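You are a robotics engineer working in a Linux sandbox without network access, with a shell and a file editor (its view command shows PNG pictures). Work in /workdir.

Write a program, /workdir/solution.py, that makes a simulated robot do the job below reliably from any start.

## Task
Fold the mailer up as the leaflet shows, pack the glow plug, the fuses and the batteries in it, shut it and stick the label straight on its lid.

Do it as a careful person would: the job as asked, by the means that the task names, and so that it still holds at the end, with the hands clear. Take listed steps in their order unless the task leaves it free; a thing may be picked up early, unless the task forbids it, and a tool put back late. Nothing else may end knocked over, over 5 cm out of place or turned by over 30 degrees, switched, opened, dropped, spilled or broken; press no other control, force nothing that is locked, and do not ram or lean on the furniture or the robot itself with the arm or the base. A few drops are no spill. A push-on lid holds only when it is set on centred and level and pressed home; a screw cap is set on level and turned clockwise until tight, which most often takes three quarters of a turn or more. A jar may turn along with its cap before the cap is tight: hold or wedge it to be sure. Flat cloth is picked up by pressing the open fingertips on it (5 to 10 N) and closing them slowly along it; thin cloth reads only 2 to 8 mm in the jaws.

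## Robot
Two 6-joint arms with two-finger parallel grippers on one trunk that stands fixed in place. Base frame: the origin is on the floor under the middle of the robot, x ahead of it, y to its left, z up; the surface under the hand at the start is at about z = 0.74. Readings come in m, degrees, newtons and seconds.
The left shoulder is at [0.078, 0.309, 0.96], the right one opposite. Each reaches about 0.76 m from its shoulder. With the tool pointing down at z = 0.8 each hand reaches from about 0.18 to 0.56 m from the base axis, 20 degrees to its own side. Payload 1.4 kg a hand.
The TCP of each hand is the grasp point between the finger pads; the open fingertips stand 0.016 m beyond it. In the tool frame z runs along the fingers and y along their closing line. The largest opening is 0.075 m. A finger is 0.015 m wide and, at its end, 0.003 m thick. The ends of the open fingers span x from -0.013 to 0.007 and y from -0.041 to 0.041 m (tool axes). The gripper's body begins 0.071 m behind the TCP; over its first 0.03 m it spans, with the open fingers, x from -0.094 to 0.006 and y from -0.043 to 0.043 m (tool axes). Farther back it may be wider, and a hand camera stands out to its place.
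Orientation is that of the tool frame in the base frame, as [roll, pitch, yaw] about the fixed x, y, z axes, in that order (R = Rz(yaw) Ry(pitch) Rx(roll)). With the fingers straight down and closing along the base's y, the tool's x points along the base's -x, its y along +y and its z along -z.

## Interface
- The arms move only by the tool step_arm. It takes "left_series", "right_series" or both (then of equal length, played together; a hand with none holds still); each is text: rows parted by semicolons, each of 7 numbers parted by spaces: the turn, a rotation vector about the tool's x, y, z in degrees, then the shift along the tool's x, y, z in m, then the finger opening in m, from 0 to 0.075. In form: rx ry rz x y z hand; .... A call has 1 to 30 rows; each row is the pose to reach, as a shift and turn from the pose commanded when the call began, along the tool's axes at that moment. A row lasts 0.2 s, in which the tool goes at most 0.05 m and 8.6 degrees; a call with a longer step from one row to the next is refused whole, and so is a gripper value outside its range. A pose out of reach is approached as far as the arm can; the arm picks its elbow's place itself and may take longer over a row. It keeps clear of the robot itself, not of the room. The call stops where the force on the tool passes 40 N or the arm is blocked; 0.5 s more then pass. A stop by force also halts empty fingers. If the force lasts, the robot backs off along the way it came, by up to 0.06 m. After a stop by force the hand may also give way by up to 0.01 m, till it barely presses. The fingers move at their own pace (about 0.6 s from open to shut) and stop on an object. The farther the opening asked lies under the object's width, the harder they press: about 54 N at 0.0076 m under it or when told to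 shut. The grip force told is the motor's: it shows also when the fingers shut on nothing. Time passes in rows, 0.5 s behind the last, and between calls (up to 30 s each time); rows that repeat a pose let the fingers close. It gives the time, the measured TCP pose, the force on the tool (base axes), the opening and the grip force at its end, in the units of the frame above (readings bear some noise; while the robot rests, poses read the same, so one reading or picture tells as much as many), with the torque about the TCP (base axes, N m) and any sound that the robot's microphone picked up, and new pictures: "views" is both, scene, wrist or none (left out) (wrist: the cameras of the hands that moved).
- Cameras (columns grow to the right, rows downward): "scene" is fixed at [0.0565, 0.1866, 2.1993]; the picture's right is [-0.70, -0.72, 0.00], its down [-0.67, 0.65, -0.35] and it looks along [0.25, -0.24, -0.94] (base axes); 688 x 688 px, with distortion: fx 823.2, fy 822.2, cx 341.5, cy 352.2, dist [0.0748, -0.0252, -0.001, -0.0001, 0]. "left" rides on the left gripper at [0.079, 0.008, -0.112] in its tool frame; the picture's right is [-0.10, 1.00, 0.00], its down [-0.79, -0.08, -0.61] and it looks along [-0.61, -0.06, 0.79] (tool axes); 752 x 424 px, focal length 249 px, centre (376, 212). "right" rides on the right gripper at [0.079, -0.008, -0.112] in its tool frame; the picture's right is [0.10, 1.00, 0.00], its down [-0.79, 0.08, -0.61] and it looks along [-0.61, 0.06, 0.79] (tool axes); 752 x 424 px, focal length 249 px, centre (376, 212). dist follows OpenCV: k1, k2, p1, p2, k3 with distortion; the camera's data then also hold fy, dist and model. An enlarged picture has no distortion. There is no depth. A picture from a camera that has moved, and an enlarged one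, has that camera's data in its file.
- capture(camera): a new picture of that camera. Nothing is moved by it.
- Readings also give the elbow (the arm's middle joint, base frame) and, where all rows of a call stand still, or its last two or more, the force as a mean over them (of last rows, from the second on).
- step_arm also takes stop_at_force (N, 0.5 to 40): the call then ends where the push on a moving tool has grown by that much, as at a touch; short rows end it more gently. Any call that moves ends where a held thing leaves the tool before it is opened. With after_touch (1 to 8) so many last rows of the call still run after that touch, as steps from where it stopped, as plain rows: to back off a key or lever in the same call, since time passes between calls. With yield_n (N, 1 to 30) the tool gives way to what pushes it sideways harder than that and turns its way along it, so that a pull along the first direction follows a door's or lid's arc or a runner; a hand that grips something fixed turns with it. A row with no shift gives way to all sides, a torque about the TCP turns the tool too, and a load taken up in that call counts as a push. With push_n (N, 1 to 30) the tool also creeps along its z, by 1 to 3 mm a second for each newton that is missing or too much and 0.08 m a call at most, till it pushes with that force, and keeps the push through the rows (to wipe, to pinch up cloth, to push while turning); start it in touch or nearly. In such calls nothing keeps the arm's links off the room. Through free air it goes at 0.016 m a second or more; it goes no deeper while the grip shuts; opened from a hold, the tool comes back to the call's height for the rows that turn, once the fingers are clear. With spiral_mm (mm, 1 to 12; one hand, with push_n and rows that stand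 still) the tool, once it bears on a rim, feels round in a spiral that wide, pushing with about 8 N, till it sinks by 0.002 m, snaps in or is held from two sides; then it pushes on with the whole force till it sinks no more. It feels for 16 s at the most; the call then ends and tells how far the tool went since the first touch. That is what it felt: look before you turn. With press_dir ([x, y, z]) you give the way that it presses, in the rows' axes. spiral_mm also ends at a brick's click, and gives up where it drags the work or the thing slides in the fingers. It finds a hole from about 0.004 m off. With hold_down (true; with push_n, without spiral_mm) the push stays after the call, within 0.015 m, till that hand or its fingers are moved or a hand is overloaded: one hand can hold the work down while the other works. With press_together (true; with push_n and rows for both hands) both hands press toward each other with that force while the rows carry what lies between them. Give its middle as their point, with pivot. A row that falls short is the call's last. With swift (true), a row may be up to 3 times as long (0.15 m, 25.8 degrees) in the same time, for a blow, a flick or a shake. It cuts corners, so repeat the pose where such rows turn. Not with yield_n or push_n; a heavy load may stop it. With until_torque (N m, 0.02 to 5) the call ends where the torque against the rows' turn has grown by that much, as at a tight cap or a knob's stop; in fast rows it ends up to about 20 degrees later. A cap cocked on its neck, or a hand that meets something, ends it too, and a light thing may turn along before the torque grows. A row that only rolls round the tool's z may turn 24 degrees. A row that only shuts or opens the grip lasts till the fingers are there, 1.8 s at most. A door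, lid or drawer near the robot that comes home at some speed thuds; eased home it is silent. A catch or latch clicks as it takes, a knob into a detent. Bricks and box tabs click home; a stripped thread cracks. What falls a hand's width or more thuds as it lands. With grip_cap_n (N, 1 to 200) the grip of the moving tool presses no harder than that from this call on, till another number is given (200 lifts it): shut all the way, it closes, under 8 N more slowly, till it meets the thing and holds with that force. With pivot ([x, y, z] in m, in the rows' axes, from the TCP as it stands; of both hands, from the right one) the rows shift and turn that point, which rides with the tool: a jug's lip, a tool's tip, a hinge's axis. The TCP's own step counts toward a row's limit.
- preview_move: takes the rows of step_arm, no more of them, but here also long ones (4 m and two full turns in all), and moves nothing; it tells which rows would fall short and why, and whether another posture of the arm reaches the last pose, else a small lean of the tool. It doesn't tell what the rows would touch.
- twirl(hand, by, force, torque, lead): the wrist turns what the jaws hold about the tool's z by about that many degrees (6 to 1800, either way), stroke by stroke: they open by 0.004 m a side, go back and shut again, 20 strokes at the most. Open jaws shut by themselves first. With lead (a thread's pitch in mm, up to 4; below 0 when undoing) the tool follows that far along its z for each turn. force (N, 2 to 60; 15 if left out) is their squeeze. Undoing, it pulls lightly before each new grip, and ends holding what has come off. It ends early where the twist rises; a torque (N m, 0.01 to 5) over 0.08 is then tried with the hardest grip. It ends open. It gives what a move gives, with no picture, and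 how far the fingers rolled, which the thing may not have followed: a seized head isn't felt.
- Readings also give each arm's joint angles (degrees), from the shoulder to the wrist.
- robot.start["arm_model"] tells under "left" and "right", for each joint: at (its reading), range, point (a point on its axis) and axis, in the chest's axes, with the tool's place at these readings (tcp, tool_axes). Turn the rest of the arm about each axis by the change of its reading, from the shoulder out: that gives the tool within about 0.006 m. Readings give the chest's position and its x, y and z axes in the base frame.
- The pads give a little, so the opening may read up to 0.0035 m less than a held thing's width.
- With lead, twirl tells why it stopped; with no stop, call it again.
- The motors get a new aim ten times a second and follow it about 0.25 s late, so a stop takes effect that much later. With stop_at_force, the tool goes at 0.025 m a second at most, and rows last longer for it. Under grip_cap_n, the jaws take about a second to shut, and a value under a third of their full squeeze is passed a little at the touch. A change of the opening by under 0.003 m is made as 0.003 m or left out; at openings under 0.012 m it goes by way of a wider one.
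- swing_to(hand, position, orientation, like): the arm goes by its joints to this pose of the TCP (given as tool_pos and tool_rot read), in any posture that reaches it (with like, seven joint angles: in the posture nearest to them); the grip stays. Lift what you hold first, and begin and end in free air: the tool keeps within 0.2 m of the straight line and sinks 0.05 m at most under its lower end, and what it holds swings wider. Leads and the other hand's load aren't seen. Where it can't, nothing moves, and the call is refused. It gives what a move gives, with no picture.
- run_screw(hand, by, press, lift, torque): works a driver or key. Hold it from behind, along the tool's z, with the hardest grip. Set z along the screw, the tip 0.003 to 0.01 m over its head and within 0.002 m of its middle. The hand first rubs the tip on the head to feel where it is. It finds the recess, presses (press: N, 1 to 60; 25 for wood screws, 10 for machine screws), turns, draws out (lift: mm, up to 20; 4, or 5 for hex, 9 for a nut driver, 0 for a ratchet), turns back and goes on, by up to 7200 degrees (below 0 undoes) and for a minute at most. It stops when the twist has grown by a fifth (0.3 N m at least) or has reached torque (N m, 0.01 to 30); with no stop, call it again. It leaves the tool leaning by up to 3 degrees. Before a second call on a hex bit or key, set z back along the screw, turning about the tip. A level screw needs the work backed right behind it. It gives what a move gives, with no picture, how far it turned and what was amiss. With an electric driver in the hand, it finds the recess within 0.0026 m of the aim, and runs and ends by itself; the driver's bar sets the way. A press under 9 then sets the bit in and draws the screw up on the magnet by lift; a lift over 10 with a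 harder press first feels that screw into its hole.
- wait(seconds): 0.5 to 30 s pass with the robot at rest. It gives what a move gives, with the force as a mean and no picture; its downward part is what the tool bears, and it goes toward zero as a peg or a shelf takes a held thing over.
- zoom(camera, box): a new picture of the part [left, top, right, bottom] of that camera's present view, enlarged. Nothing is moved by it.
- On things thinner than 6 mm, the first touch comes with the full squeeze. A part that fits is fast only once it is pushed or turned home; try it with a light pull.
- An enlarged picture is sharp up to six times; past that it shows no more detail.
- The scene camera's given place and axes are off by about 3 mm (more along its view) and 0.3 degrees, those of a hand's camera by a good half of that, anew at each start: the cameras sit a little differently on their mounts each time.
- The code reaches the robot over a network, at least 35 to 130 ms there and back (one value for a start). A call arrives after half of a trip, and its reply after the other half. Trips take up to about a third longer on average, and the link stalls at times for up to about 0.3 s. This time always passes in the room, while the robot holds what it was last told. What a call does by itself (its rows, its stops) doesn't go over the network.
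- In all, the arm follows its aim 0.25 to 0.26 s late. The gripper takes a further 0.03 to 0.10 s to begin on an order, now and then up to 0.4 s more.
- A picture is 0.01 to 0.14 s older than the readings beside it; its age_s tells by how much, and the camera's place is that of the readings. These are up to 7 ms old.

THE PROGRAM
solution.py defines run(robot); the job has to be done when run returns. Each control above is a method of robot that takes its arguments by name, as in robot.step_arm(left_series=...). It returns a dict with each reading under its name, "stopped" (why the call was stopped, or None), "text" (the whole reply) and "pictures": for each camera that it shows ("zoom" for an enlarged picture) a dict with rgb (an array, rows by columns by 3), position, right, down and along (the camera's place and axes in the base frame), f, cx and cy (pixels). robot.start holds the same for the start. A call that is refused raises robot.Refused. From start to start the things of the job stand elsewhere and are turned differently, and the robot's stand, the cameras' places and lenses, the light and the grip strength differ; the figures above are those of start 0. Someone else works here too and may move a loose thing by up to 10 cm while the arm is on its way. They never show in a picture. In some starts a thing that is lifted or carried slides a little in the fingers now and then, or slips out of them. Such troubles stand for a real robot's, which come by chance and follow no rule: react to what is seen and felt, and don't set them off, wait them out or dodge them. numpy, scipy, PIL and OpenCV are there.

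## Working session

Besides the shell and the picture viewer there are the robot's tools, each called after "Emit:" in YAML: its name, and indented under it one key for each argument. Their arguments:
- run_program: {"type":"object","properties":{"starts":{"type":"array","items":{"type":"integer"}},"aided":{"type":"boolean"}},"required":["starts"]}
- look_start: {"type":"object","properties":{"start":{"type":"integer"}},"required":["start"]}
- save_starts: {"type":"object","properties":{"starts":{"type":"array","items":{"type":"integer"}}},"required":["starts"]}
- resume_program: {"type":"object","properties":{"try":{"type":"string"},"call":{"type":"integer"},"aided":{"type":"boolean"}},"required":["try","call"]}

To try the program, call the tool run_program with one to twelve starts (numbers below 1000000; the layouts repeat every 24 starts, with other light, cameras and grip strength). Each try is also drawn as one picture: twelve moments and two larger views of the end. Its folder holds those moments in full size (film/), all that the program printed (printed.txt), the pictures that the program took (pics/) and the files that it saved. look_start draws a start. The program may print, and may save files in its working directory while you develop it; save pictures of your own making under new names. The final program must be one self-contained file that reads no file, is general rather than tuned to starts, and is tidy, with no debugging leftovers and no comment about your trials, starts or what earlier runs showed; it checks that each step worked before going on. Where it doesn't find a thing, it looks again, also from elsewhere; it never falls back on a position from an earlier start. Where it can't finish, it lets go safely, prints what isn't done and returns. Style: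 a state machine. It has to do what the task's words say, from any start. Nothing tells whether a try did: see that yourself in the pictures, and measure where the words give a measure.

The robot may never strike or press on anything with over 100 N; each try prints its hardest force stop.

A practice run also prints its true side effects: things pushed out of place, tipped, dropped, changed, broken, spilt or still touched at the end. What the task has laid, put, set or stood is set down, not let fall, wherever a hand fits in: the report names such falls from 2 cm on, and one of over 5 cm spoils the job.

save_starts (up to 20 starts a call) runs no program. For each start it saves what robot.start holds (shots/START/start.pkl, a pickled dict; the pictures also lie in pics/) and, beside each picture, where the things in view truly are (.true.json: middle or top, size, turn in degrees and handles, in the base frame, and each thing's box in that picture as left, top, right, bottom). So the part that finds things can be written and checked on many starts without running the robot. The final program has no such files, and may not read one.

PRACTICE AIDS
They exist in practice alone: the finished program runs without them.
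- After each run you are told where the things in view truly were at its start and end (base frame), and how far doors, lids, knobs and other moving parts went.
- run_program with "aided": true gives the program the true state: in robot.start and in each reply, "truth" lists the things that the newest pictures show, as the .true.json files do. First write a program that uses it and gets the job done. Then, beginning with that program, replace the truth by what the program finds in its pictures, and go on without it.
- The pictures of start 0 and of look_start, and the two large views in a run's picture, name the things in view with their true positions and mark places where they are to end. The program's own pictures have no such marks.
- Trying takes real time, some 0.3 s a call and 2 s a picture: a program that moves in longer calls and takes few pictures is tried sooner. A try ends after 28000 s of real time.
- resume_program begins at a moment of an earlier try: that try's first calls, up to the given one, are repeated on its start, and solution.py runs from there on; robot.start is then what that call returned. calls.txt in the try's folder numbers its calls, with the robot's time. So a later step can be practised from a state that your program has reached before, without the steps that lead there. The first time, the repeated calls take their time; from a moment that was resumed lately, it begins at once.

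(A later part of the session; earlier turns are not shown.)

```bash
cd /workdir; cat src/10_arm.py
```

```text
# ---------------------------------------------------------------- arms

JOINTS = [0, 1, 3, 4, 5, 6]
TIP = pose([1, 0, 16])                                            # the fingertips, seen from the TCP
SERVO_GIVE = np.degrees(1 / np.array([80, 80, 80, 13, 13, 10.0]))   # degrees per N m
GEAR_GIVE = np.array([0.08, 0.065, 0.065, 0.2, 0.2, 0.2])         # the part that the readings miss
FRICTION = np.array([0.45, 1.1, 0.85, 0.65, 0.65, 0.65])          # how far a joint trails its command
SAG = np.array([0, -0.14, -0.03, 0, 0, 0])
NO_FORCE = np.zeros(3)


def finger_points(opening=0.0):
    """Points on the two fingers, in the hand's frame."""
    points = []
    for z in np.arange(0, -72, -1.5):
        back = np.interp(z, [-71, -51, 0], [-96, -56, -6])
        thick = np.interp(z, [-76, -26, -16, 0], [25, 8, 6, 3])
        points += [(x, s * (opening / 2 + t), z) for x in np.linspace(back, 6, 5) for t in (0, thick) for s in (1, -1)]
    return np.array(points)


SHUT_FINGERS = finger_points()


def standing(R, x, y, z=0.0, opening=0.0):
    """The pose in which the lowest point of the fingers is at height z."""
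    return pose([x, y, z - (finger_points(opening)[:20] @ R[2]).min()], R)


class Arm:
    """Kinematics of one arm, what it was last told, and where it truly is."""

    def __init__(self, name, start):
        model = start['arm_model'][name]
        chest = np.array(start['chest position']) * 1000 - UP * TABLE_Z
        self.name = name
        self.side = 1 if name == 'left' else -1
        self.zero = np.array(model['at'])[JOINTS]
        self.low, self.high = np.array(model['range'])[JOINTS].T
        self.points = np.array(model['point'])[JOINTS] * 1000 + chest
        self.axes = np.array([unit(a) for a in np.array(model['axis'])[JOINTS]])
        self.end = pose(np.array(model['tcp']) * 1000 + chest, rigid(model['tool_axes'])) @ TIP
        self.offset = np.zeros(6)       # true joint angles less their readings
        self.trim = np.zeros(6)         # added to the command to take out what is left of the friction
        self.sense = np.zeros(6)        # the way each joint last moved
        self.force = NO_FORCE
        self.read(start)
        self.opening = self.width
        self.resign()

    def read(self, reply):
        R = Rotation.from_euler('xyz', reply[self.name + '_tool_rot'], degrees=True).as_matrix()
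        self.reading = pose(np.array(reply[self.name + '_tool_pos']) * 1000 - UP * TABLE_Z, R) @ TIP
        self.angles = self.solve(self.reading, np.array(reply[self.name + '_joint angles'])[JOINTS])[0]
        self.width = reply[self.name + '_gripper_width'] * 1000
        self.felt = np.array(reply[self.name + '_contact_force'])

    def resign(self):
        """After a stop the robot holds the pose that it reads."""
        self.command, self.force, self.trim = self.reading, NO_FORCE, np.zeros(6)
        self.aim = self.angles + self.offset

    def forward(self, q, jacobian=False):
        T, points, axes = np.eye(4), [], []
        for point, axis, angle in zip(self.points, self.axes, q - self.zero):
            points.append(apply(T, point))
            axes.append(T[:3, :3] @ axis)
            R = turn(axis * angle)
            T = T @ pose(point - R @ point, R)
        T = T @ self.end
        if not jacobian:
            return T
        return T, np.vstack([np.radians(np.cross(axes, T[:3, 3] - points).T), np.transpose(axes)])

    def solve(self, T, q):
        """Joint angles for a pose, from a guess, and by how much they miss it."""
        weight = np.array([1, 1, 1, 3, 3, 3.0])
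        for _ in range(40):
            F, J = self.forward(q, True)
            error = np.r_[T[:3, 3] - F[:3, 3], turn_of(T[:3, :3] @ F[:3, :3].T)] * weight
            if np.abs(error).max() < 0.02:
                break
            J = J * weight[:, None]
            step = J.T @ np.linalg.solve(J @ J.T + 0.03 * np.eye(6), error)
            last, q = q, np.clip(q + step * min(1, 25 / np.abs(step).max()), self.low, self.high)
            if np.abs(q - last).max() < 1e-3:
                break
        return q, np.linalg.norm(error)

    def posture(self, T):
        """Joint angles for a pose anywhere, or None if it is out of reach."""
        swing = bearing(T[:3, 3] - self.points[0])
        roll = wrap(swing + 180 - bearing(T[:3, 0]))
        q, miss = self.solve(T, np.array([swing, 45, 75, 50, 90, np.clip(roll, -110, 110)]))
        return q if miss < 1 and (q > self.low + 2).all() and (q < self.high - 2).all() else None

    def torques(self, q, force):
        return np.degrees(self.forward(q, True)[1][:3].T @ force) / 1000

    def true_pose(self, offset=None):
        offset = self.offset if offset is None else offset
        return self.forward(self.angles + offset - GEAR_GIVE * self.torques(self.angles, self.force))

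    def order(self, q, force):
        """The pose to command so that the joints come to q while the fingertips push with this force."""
        self.sense = np.clip(self.sense + (q - self.aim) / 0.05, -1, 1)
        self.trim = self.trim * np.exp(-np.abs(q - self.aim).max() / 4)
        self.aim, self.force = q, force
        lead = FRICTION * self.sense + SAG + self.trim + (SERVO_GIVE + GEAR_GIVE) * self.torques(q, force)
        return self.forward(np.clip(q - self.offset + lead, self.low, self.high))


class Path:
    """Rows of one hand: joint angles, the force to push with and the opening."""

    def __init__(self, arm):
        self.arm, self.rows = arm, []
        self.q, self.force, self.opening = arm.aim, arm.force, arm.opening

    @property
    def pose(self):
        return self.arm.forward(self.q)

    def add(self, q, force):
        self.q, self.force = q, force
        self.rows.append((q, force, self.opening))

    def to(self, T, force=NO_FORCE, step=30, rows=1):
        """In a straight line."""
        A, before = self.pose, self.force
        distance, angle = gap(A, T)
        n = int(max(rows, np.ceil(distance / step), np.ceil(angle / 7)))
        for t in np.arange(1, n + 1) / n:
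            q, miss = self.arm.solve(blend(A, T, t), self.q)
            if miss > 12:
                raise Trouble('the %s hand cannot reach its place' % self.arm.name)
            self.add(q, before + (force - before) * t)
        return self

    def by(self, v, **options):
        return self.to(shifted(self.pose, v), **options)

    def swing(self, T):
        """By the joints, through free air."""
        start, goal = self.q, self.arm.posture(T)
        if goal is None:
            raise Trouble('the %s hand cannot reach its place' % self.arm.name)
        distance, angle = gap(self.pose, T)
        n = int(max(1, np.ceil(distance / 38), np.ceil(angle / 7), np.ceil(np.abs(goal - start).max() / 9)))
        for t in np.arange(1, n + 1) / n:
            self.add(start + (goal - start) * t, NO_FORCE)
        return self

    def grip(self, opening):
        self.opening = opening
        return self

    def dwell(self, rows=1):
        for _ in range(rows):
            self.add(self.q, self.force)
        return self


class Rig:
    """The robot: plays paths and takes pictures."""

    def __init__(self, robot):
        self.robot = robot
        self.arms = {name: Arm(name, robot.start) for name in HANDS}
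        self.heard = ''

    def take(self, reply):
        for arm in self.arms.values():
            if arm.name + '_tool_pos' in reply:
                arm.read(reply)
        self.heard += reply.get('text', '')
        return reply

    def play(self, *paths, **options):
        """Plays the paths together. Raises Trouble if the robot stops on the way."""
        n = max(len(p.rows) for p in paths)
        arms = [p.dwell(n - len(p.rows)).arm for p in paths]
        rows, last = [], [arm.command for arm in arms]
        for i in range(n):
            goal = [p.arm.order(*p.rows[i][:2]) for p in paths]
            parts = max(int(max(d / 44, a / 8)) + 1 for d, a in map(gap, last, goal))
            for t in np.arange(1, parts + 1) / parts:
                rows.append([(blend(A, B, t), p.rows[i][2]) for A, B, p in zip(last, goal, paths)])
            last = goal
        for first in range(0, len(rows), 30):
            chunk = rows[first:first + 30]
            series = {arm.name + '_series': '; '.join(self.row_text(arm, *row[k]) for row in chunk)
                      for k, arm in enumerate(arms)}
            reply = self.take(self.robot.step_arm(**series, **options))
            for arm, (T, opening) in zip(arms, chunk[-1]):
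                arm.command, arm.opening = T, opening
            if reply['stopped']:
                for arm in arms:
                    arm.resign()
                raise Trouble(reply['stopped'])

    @staticmethod
    def row_text(arm, T, opening):
        D = TIP @ inv(arm.command) @ T @ inv(TIP)
        return ' '.join('%.5f' % v for v in np.r_[turn_of(D[:3, :3]), D[:3, 3] / 1000, opening / 1000])

    def settle(self, arm, T, within=1.5, tries=3):
        """Brings a free hand that is near a pose onto it."""
        for _ in range(tries):
            if gap(arm.true_pose(), T)[0] <= within:
                break
            goal = arm.solve(T, arm.aim)[0]
            lag = arm.aim - (arm.angles + arm.offset)
            arm.trim = np.clip(arm.trim + 0.8 * lag, -1.5, 1.5)
            path = Path(arm)
            path.add(goal, NO_FORCE)
            self.play(path)

    def picture(self, camera):
        return Picture(self.take(self.robot.capture(camera=camera))['pictures'][camera], camera)
```

```bash
cd /workdir; cat src/20_model.py; cat src/30_vision.py
```

```text
# ---------------------------------------------------------------- the mailer's shape

HALF = 1.4      # half the thickness of the card


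def quarter(x, y, r, first):
    return [(x + r * cos(a), y + r * sin(a)) for a in first + np.linspace(0, 90, 5)]


def cut_pattern():
    """For each panel: its parent, a point on its crease, the way away from the crease, and its outline."""
    flap = [(-77.7, 224.3), (77.7, 224.3)] + quarter(55.7, 255, 22, 0) + quarter(-55.7, 255, 22, 90)
    ear = [(90, 60), (138.5, 60), (142.5, 64), (142.5, 97), (118, 111), (90, 113)]
    wing = [(82, 117.5), (95, 121), (105, 128), (115, 140), (131.5, 164), (131.5, 201), (82, 218)]
    inner = [(158, -54), (214.7, -51), (214.7, 51), (158, 54)]
    panels = {'base': (None, (0, 0), (0, 1), rectangle(-93.2, 93.2, -56.6, 56.6)),
              'front': ('base', (0, -56.6), (0, -1), rectangle(-90, 90, -114.8, -56.6)),
              'back': ('base', (0, 56.6), (0, 1), rectangle(-90, 90, 56.6, 114.8)),
              'lid': ('back', (0, 114.8), (0, 1), rectangle(-82, 82, 114.8, 224.3)),
              'flap': ('lid', (0, 224.3), (0, 1), flap)}
    for s, side in ((1, 'right '), (-1, 'left ')):
        def mirrored(outline, t=1):
            return (np.array(outline) * (s, t))[::s * t]
        panels[side + 'front ear'] = ('front', (s * 90, 0), (s, 0), mirrored(ear, -1))
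        panels[side + 'back ear'] = ('back', (s * 90, 0), (s, 0), mirrored(ear))
        panels[side + 'outer'] = ('base', (s * 93.2, 0), (s, 0), mirrored(rectangle(93.2, 151.2, -58.2, 58.2)))
        panels[side + 'top'] = (side + 'outer', (s * 151.2, 0), (s, 0), mirrored(rectangle(151.2, 158, -55, 55)))
        panels[side + 'inner'] = (side + 'top', (s * 158, 0), (s, 0), mirrored(inner))
        panels[side + 'wing'] = ('lid', (s * 82, 0), (s, 0), mirrored(wing))
    return ({n: p[0] for n, p in panels.items()}, {n: np.r_[p[1], 0.0] for n, p in panels.items()},
            {n: np.r_[p[2], 0.0] for n, p in panels.items()}, {n: np.array(p[3], float) for n, p in panels.items()})


PARENT, CREASE, AWAY, OUTLINE = cut_pattern()
PANELS = list(PARENT)
SLOTS = [rectangle(x - 2.5, x + 2.5, y - 12, y + 12) for x in (-87, 87) for y in (-30, 30)]


def panel_frames(angles):
    """Where each panel's flat coordinates lie in the mailer's frame at these crease angles."""
    frames = {'base': pose(UP * HALF)}
    for name in PANELS[1:]:
        away = AWAY[name]
        R = turn(np.array([away[1], -away[0], 0]) * angles[name])
        frames[name] = frames[PARENT[name]] @ pose(CREASE[name] - R @ CREASE[name], R)
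    return frames


def edge_samples(spacing=4):
    """Points along all cut edges and creases: panel number, place, tangent, outward normal, is a crease."""
    samples = []
    loops = [(name, OUTLINE[name], 1) for name in PANELS] + [('base', slot, -1) for slot in SLOTS]
    for name, outline, sign in loops:
        joined = [other for other in PANELS if PARENT[other] == name or PARENT[name] == other]
        for a, b in zip(outline, np.roll(outline, -1, 0)):
            along = unit(b - a)
            out = sign * np.array([along[1], -along[0]])
            n = max(1, int(np.linalg.norm(b - a) / spacing))
            for p in a + np.outer((np.arange(n) + 0.5) / n, b - a):
                notch = name == 'front' and abs(p[0]) < 12 and p[1] < -114
                tab = name.endswith('inner') and abs(p[0]) > 214 and 18 < abs(p[1]) < 42
                beyond = [other for other in joined if outside(OUTLINE[other], p + out / 2) < 0]
                if not notch and beyond in ([], [PARENT[name]]):
                    samples.append([PANELS.index(name), *(p + out * 3 * tab), 0, *along, 0, *out, 0, len(beyond)])
    samples = np.array(samples)
    return samples[:, 0].astype(int), samples[:, 1:4], samples[:, 4:7], samples[:, 7:10], samples[:, 10] > 0


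EDGE_PANEL, EDGE_POINT, EDGE_TANGENT, EDGE_OUT, EDGE_IS_CREASE = edge_samples()


def card_met(frames, eye, X, skip=None):
    """For rays from the eye through points X: how far along (1 at X) each first meets card, and which panel."""
    depth, which = np.full(len(X), np.inf), np.full(len(X), -1)
    for i, name in enumerate(PANELS):
        back = inv(frames[name])
        origin = apply(back, eye)
        rays = apply(back, X) - origin
        t = (np.sign(origin[2]) * HALF - origin[2]) / np.where(abs(rays[:, 2]) < 1e-9, 1e-9, rays[:, 2])
        spot = origin + t[:, None] * rays
        met = (t > 0) & (t < depth) & (outside(OUTLINE[name], spot) < 0)
        if name == 'base':
            met &= outside(SLOTS[-1], abs(spot)) > 0
        if skip is not None:
            met &= skip != i
        depth[met], which[met] = t[met], i
    return depth, which


# ---------------------------------------------------------------- pictures

class Picture:
    """One picture with its camera's data, and the colour measures that tell card from the rest."""

    def __init__(self, data, camera):
        self.camera = camera
        self.rgb = np.asarray(data['rgb'])
        self.size = np.array(self.rgb.shape[1::-1])
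        self.focal = np.array([data['f'], data.get('fy', data['f'])])
        self.centre = np.array([data['cx'], data['cy']]) - 0.5
        self.distortion = data.get('dist')
        self.pose = pose(np.array(data['position']) * 1000 - UP * TABLE_Z,
                         rigid([data['right'], data['down'], data['along']]))
        self.log = np.log(cv2.GaussianBlur(self.rgb.astype(np.float32), (0, 0), 0.8) + 10)
        self.light = self.log.mean(2)
        self.warmth = self.log[..., 0] - self.log[..., 2]
        counts, edges = np.histogram(self.warmth[self.light > 4.2], np.arange(-0.4, 0.4, 0.02))
        self.card_warmth = edges[counts.argmax()] + 0.25
        self.dark = 3.8

    def pixels(self, X, C):
        """Where points appear to a camera whose pose, in the points' frame, is C."""
        Y = (X - C[:3, 3]) @ C[:3, :3]
        x = Y[..., :2] / np.maximum(Y[..., 2:], 1)
        if self.distortion is not None:
            k1, k2, p1, p2, k3 = self.distortion
            r, a, b = np.minimum((x * x).sum(-1, keepdims=True), 1), x[..., :1], x[..., 1:]
            x = x * (1 + k1 * r + k2 * r ** 2 + k3 * r ** 3) + np.concatenate(
                [2 * p1 * a * b + p2 * (r + 2 * a * a), p1 * (r + 2 * b * b) + 2 * p2 * a * b], -1)
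        return x * self.focal + self.centre

    def shows(self, U, border=3):
        return ((U > border) & (U < self.size - 1 - border)).all(-1)

    @staticmethod
    def sample(layer, U):
        return map_coordinates(layer, [U[..., 1], U[..., 0]], order=1, mode='nearest')


def edge_places(angles, chosen, faces):
    """Edge samples in the mailer's frame, on the given faces of the card, and their panels' axes."""
    frames = panel_frames(angles)
    F = np.array([frames[name] for name in PANELS])[EDGE_PANEL[chosen]]
    local = EDGE_POINT[chosen] + np.outer(faces, UP * HALF)
    return np.einsum('nij,nj->ni', F[:, :3, :3], local) + F[:, :3, 3], F[:, :3, :3]


def edges_in_view(picture, C, angles):
    """The edge samples a camera sees: number, face, pixel, outward normal, and whether no card lies behind."""
    eye, frames = C[:3, 3], panel_frames(angles)
    X, R = edge_places(angles, slice(None), np.zeros(len(EDGE_PANEL)))
    distance = np.linalg.norm(eye - X, axis=1)
    facing = ((eye - X) * R[:, :, 2]).sum(1) / distance
    faces = np.sign(facing)
    X = X + faces[:, None] * HALF * R[:, :, 2]
    U = picture.pixels(X, C)
    along = picture.pixels(X + np.einsum('nij,nj->ni', R, EDGE_TANGENT), C) - U
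    out = picture.pixels(X + np.einsum('nij,nj->ni', R, EDGE_OUT), C) - U
    length = np.linalg.norm(along, axis=1) + 1e-9
    N = np.c_[along[:, 1], -along[:, 0]] / length[:, None]
    N *= np.sign((N * out).sum(1))[:, None]
    folded = np.array([abs(angles.get(name, 0)) > 35 for name in PANELS])[EDGE_PANEL]
    seen = np.flatnonzero(((X - eye) @ C[:3, 2] > 25) & picture.shows(U) & (abs(facing) > 0.08)
                          & (length * distance > 0.25 * picture.focal[0]) & (folded | ~EDGE_IS_CREASE))
    seen = seen[(1 - card_met(frames, eye, X[seen], EDGE_PANEL[seen])[0]) * distance[seen] < 1.5]
    beyond = X[seen] + (N[seen] @ C[:3, :2].T) * (3.5 + distance[seen, None] / picture.focal[0])
    return seen, faces[seen], U[seen], N[seen], card_met(frames, eye, beyond)[1] < 0


def nudged(C, x, about):
    R = turn(x[3:6])
    return pose(about + R @ (C[:3, 3] - about) + x[:3], R @ C[:3, :3])


class EdgeFit:
    """Fits a camera's pose in the mailer's frame, and some crease angles, to the edges in a picture."""

    def __init__(self, picture, C, about, spread, angles, loose, start, reaches):
        self.picture, self.C, self.about, self.first_angles, self.loose = picture, C, about, angles, list(loose)
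        self.x = np.array(start, float)
        self.prior = np.diag(np.r_[np.zeros(6), [1 / loose[name] ** 2 for name in self.loose]])
        self.prior[:6, :6] = np.linalg.inv(spread)
        self.matched = self.missed = 0
        self.covariance = np.linalg.inv(self.prior)
        for reach in reaches:
            self.improve(reach)
        self.angles = self.state(self.x)[1]

    def state(self, x):
        angles = dict(self.first_angles)
        for name, change in zip(self.loose, x[6:]):
            angles[name] += change
        return nudged(self.C, x, self.about), angles

    def candidates(self, U, N, rim, reach):
        """Along each normal: where edges lie, how strong they are, and whether a hand hides the place."""
        picture = self.picture
        s = np.arange(-reach - 1.5, reach + 1.6, 0.5)
        line = U[:, None] + s[None, :, None] * N[:, None]
        warmth, light = picture.sample(picture.warmth, line), picture.sample(picture.light, line)
        card = (warmth > picture.card_warmth) & (light > picture.dark)
        rim_step = (warmth[:, :-4] - warmth[:, 4:]) * card[:, :-4]
        inner_step = 2 * abs(light[:, :-4] - light[:, 4:]) * card[:, :-4]
        step = np.where(rim[:, None], rim_step, inner_step)
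        before, middle, after = step[:, :-2], step[:, 1:-1], step[:, 2:]
        peak = (middle >= before) & (middle > after) & (middle > 0.12)
        place = s[3:-3] + 0.25 * (before - after) / np.minimum(before - 2 * middle + after, -1e-6)
        hidden = picture.sample(picture.light, U - 3 * N) < picture.dark
        return np.where(peak, place, 0), peak * np.minimum(middle / 0.25, 1), hidden

    def improve(self, reach):
        seen, faces, U, N, rim = edges_in_view(self.picture, *self.state(self.x))
        if reach > 8:
            seen, faces, U, N, rim = seen[rim], faces[rim], U[rim], N[rim], rim[rim]
        if len(seen) < 10:
            return

        def offsets(x):
            C, angles = self.state(x)
            return ((self.picture.pixels(edge_places(angles, seen, faces)[0], C) - U) * N).sum(1)

        place, strength, hidden = self.candidates(U, N, rim, reach)
        J, change, each = slope(offsets, self.x), np.zeros(len(self.x)), np.arange(len(seen))
        for scale in reach * np.array([0.7, 0.5, 0.4, 0.3, 0.3]):
            score = strength / (1 + ((place - (J @ change)[:, None]) / scale) ** 2) ** 2
            best = score.argmax(1)
            weight = score[each, best] * np.where(rim, 1, 0.5) / (4 * scale ** 2 + 1)
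            H = J.T @ (J * weight[:, None]) + self.prior
            change = np.linalg.solve(H, J.T @ (weight * place[each, best]) - self.prior @ self.x)
        self.x = self.x + change
        self.covariance = np.linalg.inv(H)
        good = (strength[each, best] > 0) & (abs(place[each, best] - J @ change) < 1.5)
        self.matched, self.missed = int(good.sum()), int((~good & ~hidden & rim).sum())
        self.marks = U, good, rim, hidden, seen

    @property
    def merit(self):
        return self.matched - self.missed - self.x @ self.prior @ self.x


# ---------------------------------------------------------------- what is known

class Tracker:
    """A Kalman filter on the arms' joint offsets, the cameras' mounts and the mailer's place; and its creases."""

    OFFSETS = {'left': slice(0, 6), 'right': slice(9, 15)}
    MOUNTS = {'left': slice(6, 9), 'right': slice(15, 18)}
    SCENE, PLACE = slice(18, 24), slice(24, 27)
    UNMODELLED = np.diag([1.0, 1.0, 1.0, 0.25, 0.25, 0.25]) ** 2

    def __init__(self, rig):
        self.rig = rig
        self.x = np.zeros(27)
        arm = [1.2, 1.2, 1.5, 2.0, 2.0, 2.0, 1.0, 1.0, 1.0]
        self.P = np.diag(arm + arm + [3, 3, 5, 0.3, 0.3, 0.3] + [100, 100, 30]) ** 2
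        self.angles = {name: 0.0 for name in PANELS[1:]}

    @property
    def M(self):
        return flat_pose(*self.x[self.PLACE])

    def place(self, x, y, yaw, shift=10, twist=3):
        """The mailer is now about here."""
        self.x[self.PLACE] = x, y, yaw
        self.P[self.PLACE, :] = self.P[:, self.PLACE] = 0
        self.disturb(shift, twist)

    def disturb(self, shift, twist):
        self.P[self.PLACE, self.PLACE] += np.diag([shift, shift, twist]) ** 2

    def camera(self, picture, x=None):
        """The true pose of the camera that has just taken this picture."""
        x = self.x if x is None else x
        if picture.camera == 'scene':
            error = x[self.SCENE]
            return picture.pose @ pose(error[:3], turn(error[3:]))
        arm = self.rig.arms[picture.camera]
        mount = inv(arm.forward(arm.angles)) @ picture.pose
        return arm.true_pose(x[self.OFFSETS[arm.name]]) @ mount @ pose(x[self.MOUNTS[arm.name]])

    def observe(self, picture, loose=None, guesses=({},)):
        """Fits the mailer to a picture. loose: the creases that may have changed, and by about how much."""
        loose = loose or {}

        def relative(x):
            return inv(flat_pose(*x[self.PLACE])) @ self.camera(picture, x)

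        C = relative(self.x)
        about = np.zeros(3) if picture.camera == 'scene' else C[:3, 3] + 150 * C[:3, 2]

        def deviation(x):
            D = relative(x) @ inv(C)
            return np.r_[apply(D, about) - about, turn_of(D[:3, :3])]

        J = slope(deviation, self.x)
        spread = J @ self.P @ J.T + self.UNMODELLED
        doubt = np.sqrt(np.diag(spread)) @ np.r_[np.ones(3), np.full(3, 2.5)] / 2
        reaches = [r for r in (30, 20) if r < 3 * doubt] + [12, 8, 5, 3, 3]
        fits = [EdgeFit(picture, C, about, spread, self.angles, loose,
                        np.r_[np.zeros(6), [guess.get(name, 0) for name in loose]], reaches) for guess in guesses]
        fit = self.last_fit = max(fits, key=lambda f: f.merit)
        if fit.matched < 50 or fit.missed > 0.6 * fit.matched:
            return False
        gain = self.P @ J.T @ np.linalg.inv(spread)
        self.x = self.x + gain @ fit.x[:6]
        self.P = self.P - gain @ (spread - fit.covariance[:6, :6]) @ gain.T
        self.angles = fit.angles
        for name, arm in self.rig.arms.items():
            change = self.x[self.OFFSETS[name]] - arm.offset
            arm.offset, arm.aim = arm.offset + change, arm.aim + change
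        return True
```

```bash
cd /workdir; cat dev/b.sh; cat dev/sheet.py; cat dev/vt.py; ls runs; ls shots/0; cat shots/0/pics/*scene*.true.json 2>/dev/null | head -c 3000
```

```text
#!/bin/bash
cd /workdir; cat dev/lib.py "$@" > solution.py
import sys,glob,os
from PIL import Image,ImageDraw
# usage: sheet.py run pattern cols width [indices...]
run=sys.argv[1]
if run=='last': run=sorted(glob.glob('/workdir/runs/*'),key=lambda p:int(os.path.basename(p).split('_')[0]))[-1]
else: run=glob.glob('/workdir/runs/%s_*'%run.zfill(3))[0]
f=sorted(glob.glob(run+'/'+sys.argv[2]));f=[x for x in f if x.endswith(('png','jpg')) and not os.path.basename(x).startswith('000')]
if len(sys.argv)>5: f=eval('f[%s]'%sys.argv[5]) if ':' in sys.argv[5] else [f[int(i)] for i in sys.argv[5:]]
cols=int(sys.argv[3]);w=int(sys.argv[4]);ims=[Image.open(x).convert('RGB') for x in f]
ims=[i.resize((w,int(i.size[1]*w/i.size[0])),Image.LANCZOS) for i in ims]
rows=[ims[i:i+cols] for i in range(0,len(ims),cols)];H=[max(i.size[1] for i in r) for r in rows]
o=Image.new('RGB',(cols*w,sum(H)));k=0
for j,r in enumerate(rows):
    for i,im in enumerate(r):
        ImageDraw.Draw(im).text((3,3),os.path.basename(f[k])[:-4],fill='yellow');k+=1;o.paste(im,(i*w,sum(H[:j])))
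o.save('/workdir/dev/a.png');print(run,len(f))
import sys,json,glob,pickle
exec(open('/workdir/dev/lib.py').read());exec(open('/workdir/dev/vis.py').read())
np.set_printoptions(precision=1,suppress=True,linewidth=200)
def load(f):
    p=json.load(open(f[:-4]+'.json'));p['rgb']=cv2.imread(f)[...,::-1];return p
def draw(pic,r,k=1):
    I=cv2.resize(pic.rgb[...,::-1].copy(),None,fx=k,fy=k)
    for u,g,s in zip(r['U'],r['good'],r['sil']): cv2.circle(I,tuple(np.round((u+.5)*k-.5).astype(int)),1,((0,255,0) if s else (255,200,0)) if g else (0,0,255),-1)
    return I
def levels(pic):
    w=pic.warm[(pic.lum>4.2)];h,e=np.histogram(w,np.arange(-.4,1.2,.02));pic.level=e[h[:32].argmax()]+.25;pic.dark=3.7
003_start5
004_start5
005_start5
006_start5
007_start5
008_start29
008_start5
009_start5
010_start5
011_start29
011_start5
011_start53
012_start29
012_start5
013_start29
013_start5
013_start53
013_start77
014_start29
014_start5
015_start116
015_start140
015_start164
015_start20
015_start44
015_start68
015_start92
016_start188
016_start197
016_start20
016_start44
016_start68
pics
start.pkl
{"time_s": 0.0, "things": [{"name": "mailer", "centre": [0.489, -0.136, 0.741], "size": [0.186, 0.113, 0.003], "yaw": -125.0, "tilt": 0, "foot_top_z": [0.74, 0.743], "box": [251, 328, 358, 398]}, {"name": "glow plug", "centre": [0.439, 0.194, 0.749], "size": [0.1, 0.022, 0.019], "yaw": -45.0, "tilt": 0, "foot_top_z": [0.74, 0.759], "box": [177, 473, 196, 533]}, {"name": "mailer inside", "top": [0.493, -0.139, 0.743], "size": [0.142, 0.086], "yaw": -125.0}, {"name": "fuses", "centre": [0.422, 0.079, 0.748], "size": [0.06, 0.04, 0.016], "yaw": 117.0, "tilt": 0, "foot_top_z": [0.74, 0.756], "box": [225, 445, 258, 485]}, {"name": "batteries", "centre": [0.548, 0.236, 0.748], "size": [0.05, 0.036, 0.016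], "yaw": -57.0, "tilt": 0, "foot_top_z": [0.74, 0.756], "box": [113, 459, 143, 492]}, {"name": "label", "centre": [0.449, -0.469, 0.815], "size": [0.062, 0.084, 0.0], "yaw": -60.0, "tilt": 0, "foot_top_z": [0.814, 0.816], "box": [425, 229, 471, 264]}, {"name": "mailer right front ear", "centre": [0.355, -0.182, 0.741], "handles": [[0.347, -0.2, 0.741]], "moves": "turns", "axis": [-0.82, 0.57, 0.0], "pivot": [0.367, -0.161, 0.741], "now": -0.0, "shut_open": [90.0, 0.0], "box": [357, 380, 387, 412]}, {"name": "mailer right wall top", "centre": [0.401, -0.263, 0.741], "moves": "turns", "axis": [-0.82, 0.57, 0.0], "pivot": [0.403, -0.26, 0.741], "now": 0.0, "shut_open": [90.0, 0.0], "box": [380, 335, 391, 377]}, {"name": "mailer right inner wall", "centre": [0.382, -0.289, 0.741], "handles": [[0.371, -0.306, 0.741]], "moves": "turns", "axis": [-0.82, 0.57, 0.0], "pivot": [0.399, -0.266, 0.741], "now": 0.0, "shut_open": [90.0, 0.0], "box": [385, 337, 421, 376]}, {"name": "mailer right outer wall", "centre": [0.419, -0.237, 0.741], "moves": "turns", "axis": [-0.82, 0.57, 0.0], "pivot": [0.436, -0.213, 0.741], "now": -0.0, "shut_open": [90.0, 0.0], "box": [349, 330, 389, 384]}, {"name": "mailer front wall", "centre": [0.42, -0.087, 0.741], "moves": "turns", "axis": [0.57, 0.82, 0.0], "pivot": [0.443, -0.104, 0.741], "now": 0.0, "shut_open": [90.0, 0.0], "box": [260, 383, 362, 428]}, {"name": "mailer right back ear", "centre": [0.493, -0.279, 0.741], "handles": [[0.478, -0.292, 0.741]], "moves": "turns", "axis": [-0.82, 0.57, 0.0], "pivot": [0.509, -0.259, 0.741], "now": 0.0, "shut_open": [90.0, 0.0], "box": [342, 300, 358, 314]}, {"name": "mailer back wall", "centre": [0.56, -0.185, 0.741], "moves": "turns", "axis": [-0.57, -0.82, 0.0], "pivot": [0.536, -0.169, 0.741], "now":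 -0.0, "shut_open": [90.0, 0.0], "box": [249, 300, 346, 342]}, {"name": "label feeder", "centre": [0.484, -0.448, 0.777], "size": [0.12, 0.118, 0.075], "yaw": -60.0, "tilt": 0, "foot_top_z": [0.74, 0.815], "box": [394, 210, 461, 242]}, {"name": "mailer right lid wing", "centre": [0.57, -0.319, 0.741], "handles": [[0.568, -0.341, 0.741]], "moves": "turns", "axis": [-0.82, 0.57, 0.0], "pivot": [0.58, -0.3, 0.741], "now": 0.0, "shut_open": [90.0, 0.0], "box": [329, 254, 352, 300]}, {"name": 
```

View /workdir/start0/pics/000_scene.png

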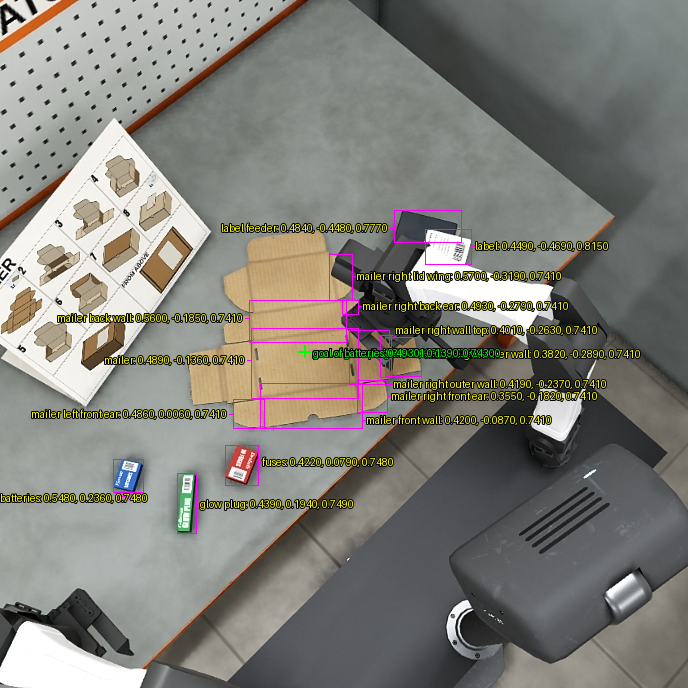

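```bash
cd /workdir; cat dev/e8.py; cat dev/lib.py
```

```text
import pickle
def run(robot):
    v=variant()
    b=Soft(robot);M=b.M();f=lambda *v:M[:3,:3]@np.array(v,float);Z=np.array([0,0,1.])
    log=open('log.txt','w');np.set_printoptions(precision=1,suppress=True)
    names=['front wall']
    def rep(t,h):
        T=b.last['truth'];m=[(np.round((inv(M)@np.r_[x['centre'],1])[:2]*1000),x['yaw']) for x in T if x['name']=='mailer']
        print(t,b.last['t'],where(b,h,M),np.round(M[:3,:3].T@b.last[h+'_contact_force'],1),[x['now'] for n in names for x in T if x['name']=='mailer '+n],*m,file=log,flush=True)
    X=dirn(0)
    if v>=7:
        rng=np.random.default_rng(v);D=[];truth=dict(b.truth)
        home={'left':pose([.3,.36,.95],frame([0,0,-1],dirn(180))),'right':pose([.3,-.33,.95],frame([0,0,-1],dirn(180)))}
        for h in home: b.mv(h,home[h],step=.04,ang=7)
        for h,s in(('left',1),('right',-1)):
            n=0
            while n<26:
                p=np.array([rng.uniform(.3,.46),s*rng.uniform(-.05,.1) +(.03 if s>0 else -.03),rng.uniform(.80,.92)])
                T=pose(p,frame(lean(-s*rng.uniform(20,130),rng.uniform(0,35)),dirn(s*rng.uniform(90,215))))
                if b.K[h].ik(T,b.q[h])[1]>1e-4: continue
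                def snap(tag):
                    r=b.take(robot.capture(camera=h));D.append((h,tag,r['pictures'][h],{k:x for k,x in b.last.items() if k.startswith(h)},b.sg[h].copy(),b.F[h].copy(),b.cmd[h].copy()))
                b.mv(h,T,step=.04,ang=7,hold=1);snap('free');n+=1
                if n%7==0:
                    z=T.copy();z[:3,3]=[.42,0,.76];b.mv(h,z);z[2,3]=.742+.016*-z[2,2];b.mv(h,z.copy(),(z.copy(),-Z*5),n=2,hold=1);snap('5N')
                    b.mv(h,(z.copy(),-Z*25),n=2,hold=1);snap('25N');u=rng.normal(size=3)*[1,1,0];u=unit(u)*8
                    b.mv(h,(z.copy(),-Z*25+u),n=2,hold=1);snap('side');b.mv(h,(z.copy(),-Z*25-u),n=2,hold=1);snap('side')
                    b.mv(h,z.copy(),n=2);z[2,3]=.82;b.mv(h,z)
            b.mv(h,home[h],step=.04,ang=7)
        pickle.dump((D,robot.start['arm_model'],robot.start['chest position'],truth,b.truth),open('cal.pkl','wb'))
        return
    H=lambda z:tip(M,[20,20,z],lean(-90,28),X)
    a0=[7,2,12][v%3]
    P=lambda r,z,a=a0:tip(M,[35,-50.6-r,z],lean(90,a),X);r0=58.2;u=f(0,1,0);N=9
    b.mv('right',H(80),H(15),grip=0);b.mv('left',P(r0+12,80),P(r0+12,10),grip=0)
    b.mv('right',H(3),(H(3),-Z*26-2*u),n=2);rep('hold','right')
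    b.mv('left',P(r0+10,1),(P(r0+10,1),-2*Z),n=2);rep('down','left')
    z=where(b,'left',M)[2]
    b.mv('left',(P(r0+9,z),2*u-2*Z),(P(r0+2,z),3*u-2*Z),(P(r0+2,z),N*u-3*Z),step=.003);rep('push','left')
    r=-where(b,'left',M)[1]-50.6
    def arc(th):
        t=np.radians(th);return (P(r-r0*(1-np.cos(t)),z+r0*np.sin(t)),N*(u*np.cos(t)-Z*np.sin(t))+3.5*min(1,th/12)*(u*np.sin(t)+Z*np.cos(t)))
    b.mv('left',*[arc(x) for x in(2,6,12,20,28)],views='wrist');rep(28,'left')
    b.mv('left',*[arc(x) for x in(36,44,52)],views='wrist');rep(52,'left')
    b.mv('left',P(r0+15,z+r0*.8));rep('off','left')
    b.mv('left',P(r0+12,5,30),views='wrist');rep('low','left')
    b.mv('left',P(45,6,30),P(35,18,30),step=.01);rep('under','left')
    def A(th,a=25):
        t=np.radians(th);return P(42*np.cos(t)+4*np.sin(t),42*np.sin(t)-3*np.cos(t),a)
    b.mv('left',A(45),step=.01)
    for th in [60,90,105,120,135,150]:
        b.mv('left',*[A(x) for x in np.arange(th-30 if th>60 else 45,th+1,15)],step=.01,hold=1);rep(th,'left')
        b.mv('left',A(th-20),A(th-45),A(th-60),step=.015,hold=1);rep('   back','left')
    b.take(robot.wait(seconds=8));rep('wait','left')
    b.take(robot.capture(camera='left'))
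import numpy as np, cv2, time
from scipy.spatial.transform import Rotation as Rot

def rotv(v): return Rot.from_rotvec(v).as_matrix()
def logr(R): return Rot.from_matrix(R).as_rotvec()
def rpy(a): return Rot.from_euler('xyz', a, degrees=True).as_matrix()
def torpy(R): return Rot.from_matrix(R).as_euler('xyz', degrees=True)
def unit(v):
    v=np.asarray(v,float); return v/np.linalg.norm(v)
def pose(p,R):
    T=np.eye(4);T[:3,:3]=R;T[:3,3]=p;return T
def frame(z,x):
    z=unit(z);x=unit(np.asarray(x,float)-z*np.dot(x,z));return np.stack([x,np.cross(z,x),z],1)
def inv(T):
    return pose(-T[:3,:3].T@T[:3,3],T[:3,:3].T)

class Kin:
    IDX=[0,1,3,4,5,6]
    def __init__(s,m,chest):
        s.at=np.radians(np.array(m['at'])[s.IDX]);s.rng=np.radians(np.array(m['range'])[s.IDX])
        s.pt=np.array(m['point'])[s.IDX]+chest;s.ax=np.array(m['axis'])[s.IDX];s.ax/=np.linalg.norm(s.ax,axis=1)[:,None]
        u,_,v=np.linalg.svd(np.array(m['tool_axes']).T);s.T0=pose(np.array(m['tcp'])+chest,u@v)
        s.K=[np.array([[0,-a[2],a[1]],[a[2],0,-a[0]],[-a[1],a[0],0]]) for a in s.ax];s.K2=[k@k for k in s.K]
    def fk(s,q,full=False):
        R=np.eye(3);t=np.zeros(3);P=[];A=[]
        for i in range(6):
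            P.append(R@s.pt[i]+t);A.append(R@s.ax[i]);d=q[i]-s.at[i]
            r=np.eye(3)+np.sin(d)*s.K[i]+(1-np.cos(d))*s.K2[i]
            t=t+R@(s.pt[i]-r@s.pt[i]);R=R@r
        T=pose(R@s.T0[:3,3]+t,R@s.T0[:3,:3])
        if not full: return T
        P=np.array(P);A=np.array(A)
        return T,np.vstack([np.cross(A,T[:3,3]-P).T,A.T]),P
    def ik(s,T,q=None,n=60):
        q=s.at.copy() if q is None else q.copy()
        W=np.array([1,1,1,.2,.2,.2])
        for _ in range(n):
            F,J,_=s.fk(q,True);e=np.r_[T[:3,3]-F[:3,3],logr(T[:3,:3]@F[:3,:3].T)]*W
            if np.abs(e).max()<1e-5:break
            J=J*W[:,None];dq=J.T@np.linalg.solve(J@J.T+1e-4*np.eye(6),e)
            q=np.clip(q+dq*min(1,.4/np.abs(dq).max()),s.rng[:,0],s.rng[:,1])
        return q,np.linalg.norm(e)

class Bot:
    def __init__(s,robot):
        s.r=robot;s.last=robot.start;s.truth={}
        s.cmd={h:s.meas(h) for h in('left','right')};s.grip={h:s.last[h+'_gripper_width'] for h in s.cmd}
    def take(s,r):
        if 'left_tool_pos' in r or 'right_tool_pos' in r: s.last={**s.last,**r}
        for t in r.get('truth') or []: s.truth[t['name']]=t
        return r
    def meas(s,h): return pose(s.last[h+'_tool_pos'],rpy(s.last[h+'_tool_rot']))
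    def swing(s,h,T,**k):
        r=s.take(s.r.swing_to(hand=h,position=[float(x) for x in T[:3,3]],orientation=[float(x) for x in torpy(T[:3,:3])],**k));s.cmd[h]=T.copy();return r
    def rows(s,paths,grips={},**k):
        a={}
        for h,P in paths.items():
            I=inv(s.cmd[h]);g=grips.get(h,s.grip[h]);g=np.broadcast_to(g,len(P))
            a[h+'_series']='; '.join(' '.join('%.5f'%x for x in np.r_[np.degrees(logr((I@T)[:3,:3])),(I@T)[:3,3],w]) for T,w in zip(P,g))
        r=s.take(s.r.step_arm(**a,**k))
        for h,P in paths.items():
            s.cmd[h]=s.meas(h) if r['stopped'] else P[-1].copy();s.grip[h]=float(np.broadcast_to(grips.get(h,s.grip[h]),len(P))[-1])
        if r['stopped']: print('STOPPED',r['stopped'])
        return r
    def line(s,A,B,step=.03,ang=7):
        w=logr(A[:3,:3].T@B[:3,:3]);n=int(max(1,np.ceil(np.linalg.norm(B[:3,3]-A[:3,3])/step),np.ceil(np.degrees(np.linalg.norm(w))/ang)))
        return [pose(A[:3,3]+(B[:3,3]-A[:3,3])*i/n,A[:3,:3]@rotv(w*i/n)) for i in range(1,n+1)]
    def go(s,h,*W,step=.03,ang=7,grip=None,hold=0,**k):
        P=[];A=s.cmd[h]
        for B in W: P+=s.line(A,B,step,ang);A=B
        P+=[A]*hold
        for i in range(0,len(P),30):
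            kk=dict(k)
            if i+30<len(P): kk.pop('views',None)
            r=s.rows({h:P[i:i+30]},{} if grip is None else {h:grip},**kk)
            if r['stopped']:break
        return r
    def show(s,h,tag=''):
        M=s.meas(h);C=s.cmd[h]
        print(tag,h,'t',s.last['t'],'pos',np.round(M[:3,3]*1000,1),'m-c',np.round((M[:3,3]-C[:3,3])*1000,1),np.round(np.degrees(logr(M[:3,:3]@C[:3,:3].T)),1),'F',s.last[h+'_contact_force'],'w',s.last[h+'_gripper_width'])
    def M(s):
        m=s.truth['mailer'];return pose([m['centre'][0],m['centre'][1],.74],rpy([0,0,m['yaw']]))
    def zoom(s,p,r):
        c=s.r.start['pictures']['scene'];d=np.array(p)-c['position'];z=d@c['along'];u=c['cx']+c['f']*(d@c['right'])/z;v=c['cy']+c['f']*(d@c['down'])/z;r=r*c['f']/z
        return s.take(s.r.zoom(camera='scene',box=[int(max(0,u-r)),int(max(0,v-r)),int(min(688,u+r)),int(min(688,v+r))]))
    def ang(s,r=None):
        T=(r or s.last).get('truth') or []
        print('   ',{t['name'][7:]:t['now'] for t in T if abs(t.get('now',0))>.4},[(t['centre'],t['yaw'],t['tilt']) for t in T if t['name']=='mailer'])
def tip(M,p,z=(0,0,-1),x=(1,0,0),off=(0,0,16)):
    R=M[:3,:3]@frame(z,x);return pose(M[:3,:3]@(np.array(p)/1000)+M[:3,3]-R@(np.array(off)/1000),R)
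def lean(az,a):
    az,a=np.radians([az,a]);return np.array([np.cos(az)*np.sin(a),np.sin(az)*np.sin(a),-np.cos(a)])
def dirn(az): return np.array([np.cos(np.radians(az)),np.sin(np.radians(az)),0])
def where(b,h,M,off=(0,0,16)):
    T=inv(M)@b.meas(h);return np.round(T[:3,3]*1000+T[:3,:3]@np.array(off),1)
KP=np.array([80,80,80,13,13,10.]);FR=np.radians([.45,1.1,.85,.65,.65,.65]);BI=np.radians([0,-.14,-.03,0,0,0])
class Soft(Bot):
    def __init__(s,robot):
        super().__init__(robot);s.take(robot.start)
        s.K={h:Kin(robot.start['arm_model'][h],np.array(robot.start['chest position'])) for h in s.cmd}
        s.des={h:s.cmd[h].copy() for h in s.cmd};s.q={h:s.K[h].ik(s.cmd[h],s.joints(h))[0] for h in s.cmd};s.sg={h:np.zeros(6) for h in s.cmd};s.F={h:np.zeros(3) for h in s.cmd}
    def joints(s,h): return np.radians(np.array(s.last[h+'_joint angles'])[Kin.IDX])
    def cmds(s,h,P,Fs):
        out=[]
        for T,F in zip(P,Fs):
            q,e=s.K[h].ik(T,s.q[h])
            if e>.002: print('IK',h,round(e,4),np.round(np.degrees(q)))
            s.sg[h]=np.clip(s.sg[h]+(q-s.q[h])/np.radians(.05),-1,1);s.q[h]=q
            X,J,_=s.K[h].fk(q,True);w=np.r_[F,np.cross(X[:3,2]*.016,F)]
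            out.append(s.K[h].fk(q+FR*s.sg[h]+BI+J.T@w/KP));s.des[h]=T;s.F[h]=np.array(F,float)
        return out
    def mv(s,h,*W,step=.025,ang=5,grip=None,hold=0,n=1,**k):
        P=[];Fs=[];A=s.des[h];Fa=s.F[h]
        for B in W:
            B,Fb=B if isinstance(B,tuple) else (B,np.zeros(3))
            L=s.line(A,B,step,ang)
            if len(L)<n: L=s.line(A,B,np.linalg.norm(A[:3,3]-B[:3,3])/n+1e-9,ang);L+=[B]*(n-len(L))
            P+=L;Fs+=[Fa+(Fb-Fa)*(i+1)/len(L) for i in range(len(L))];A=B;Fa=np.array(Fb,float)
        P+=[A]*hold;Fs+=[Fa]*hold;C0=s.cmds(h,P,Fs);C=[];A=s.cmd[h]
        for B in C0: C+=s.line(A,B,.045,8);A=B
        for i in range(0,len(C),30):
            kk=dict(k)
            if i+30<len(C): kk.pop('views',None)
            r=s.rows({h:C[i:i+30]},{} if grip is None else {h:grip},**kk)
            if r['stopped']:break
        return r

def variant():
    import os
    return int(os.getcwd().split('start')[-1].split('_')[0])//24
```

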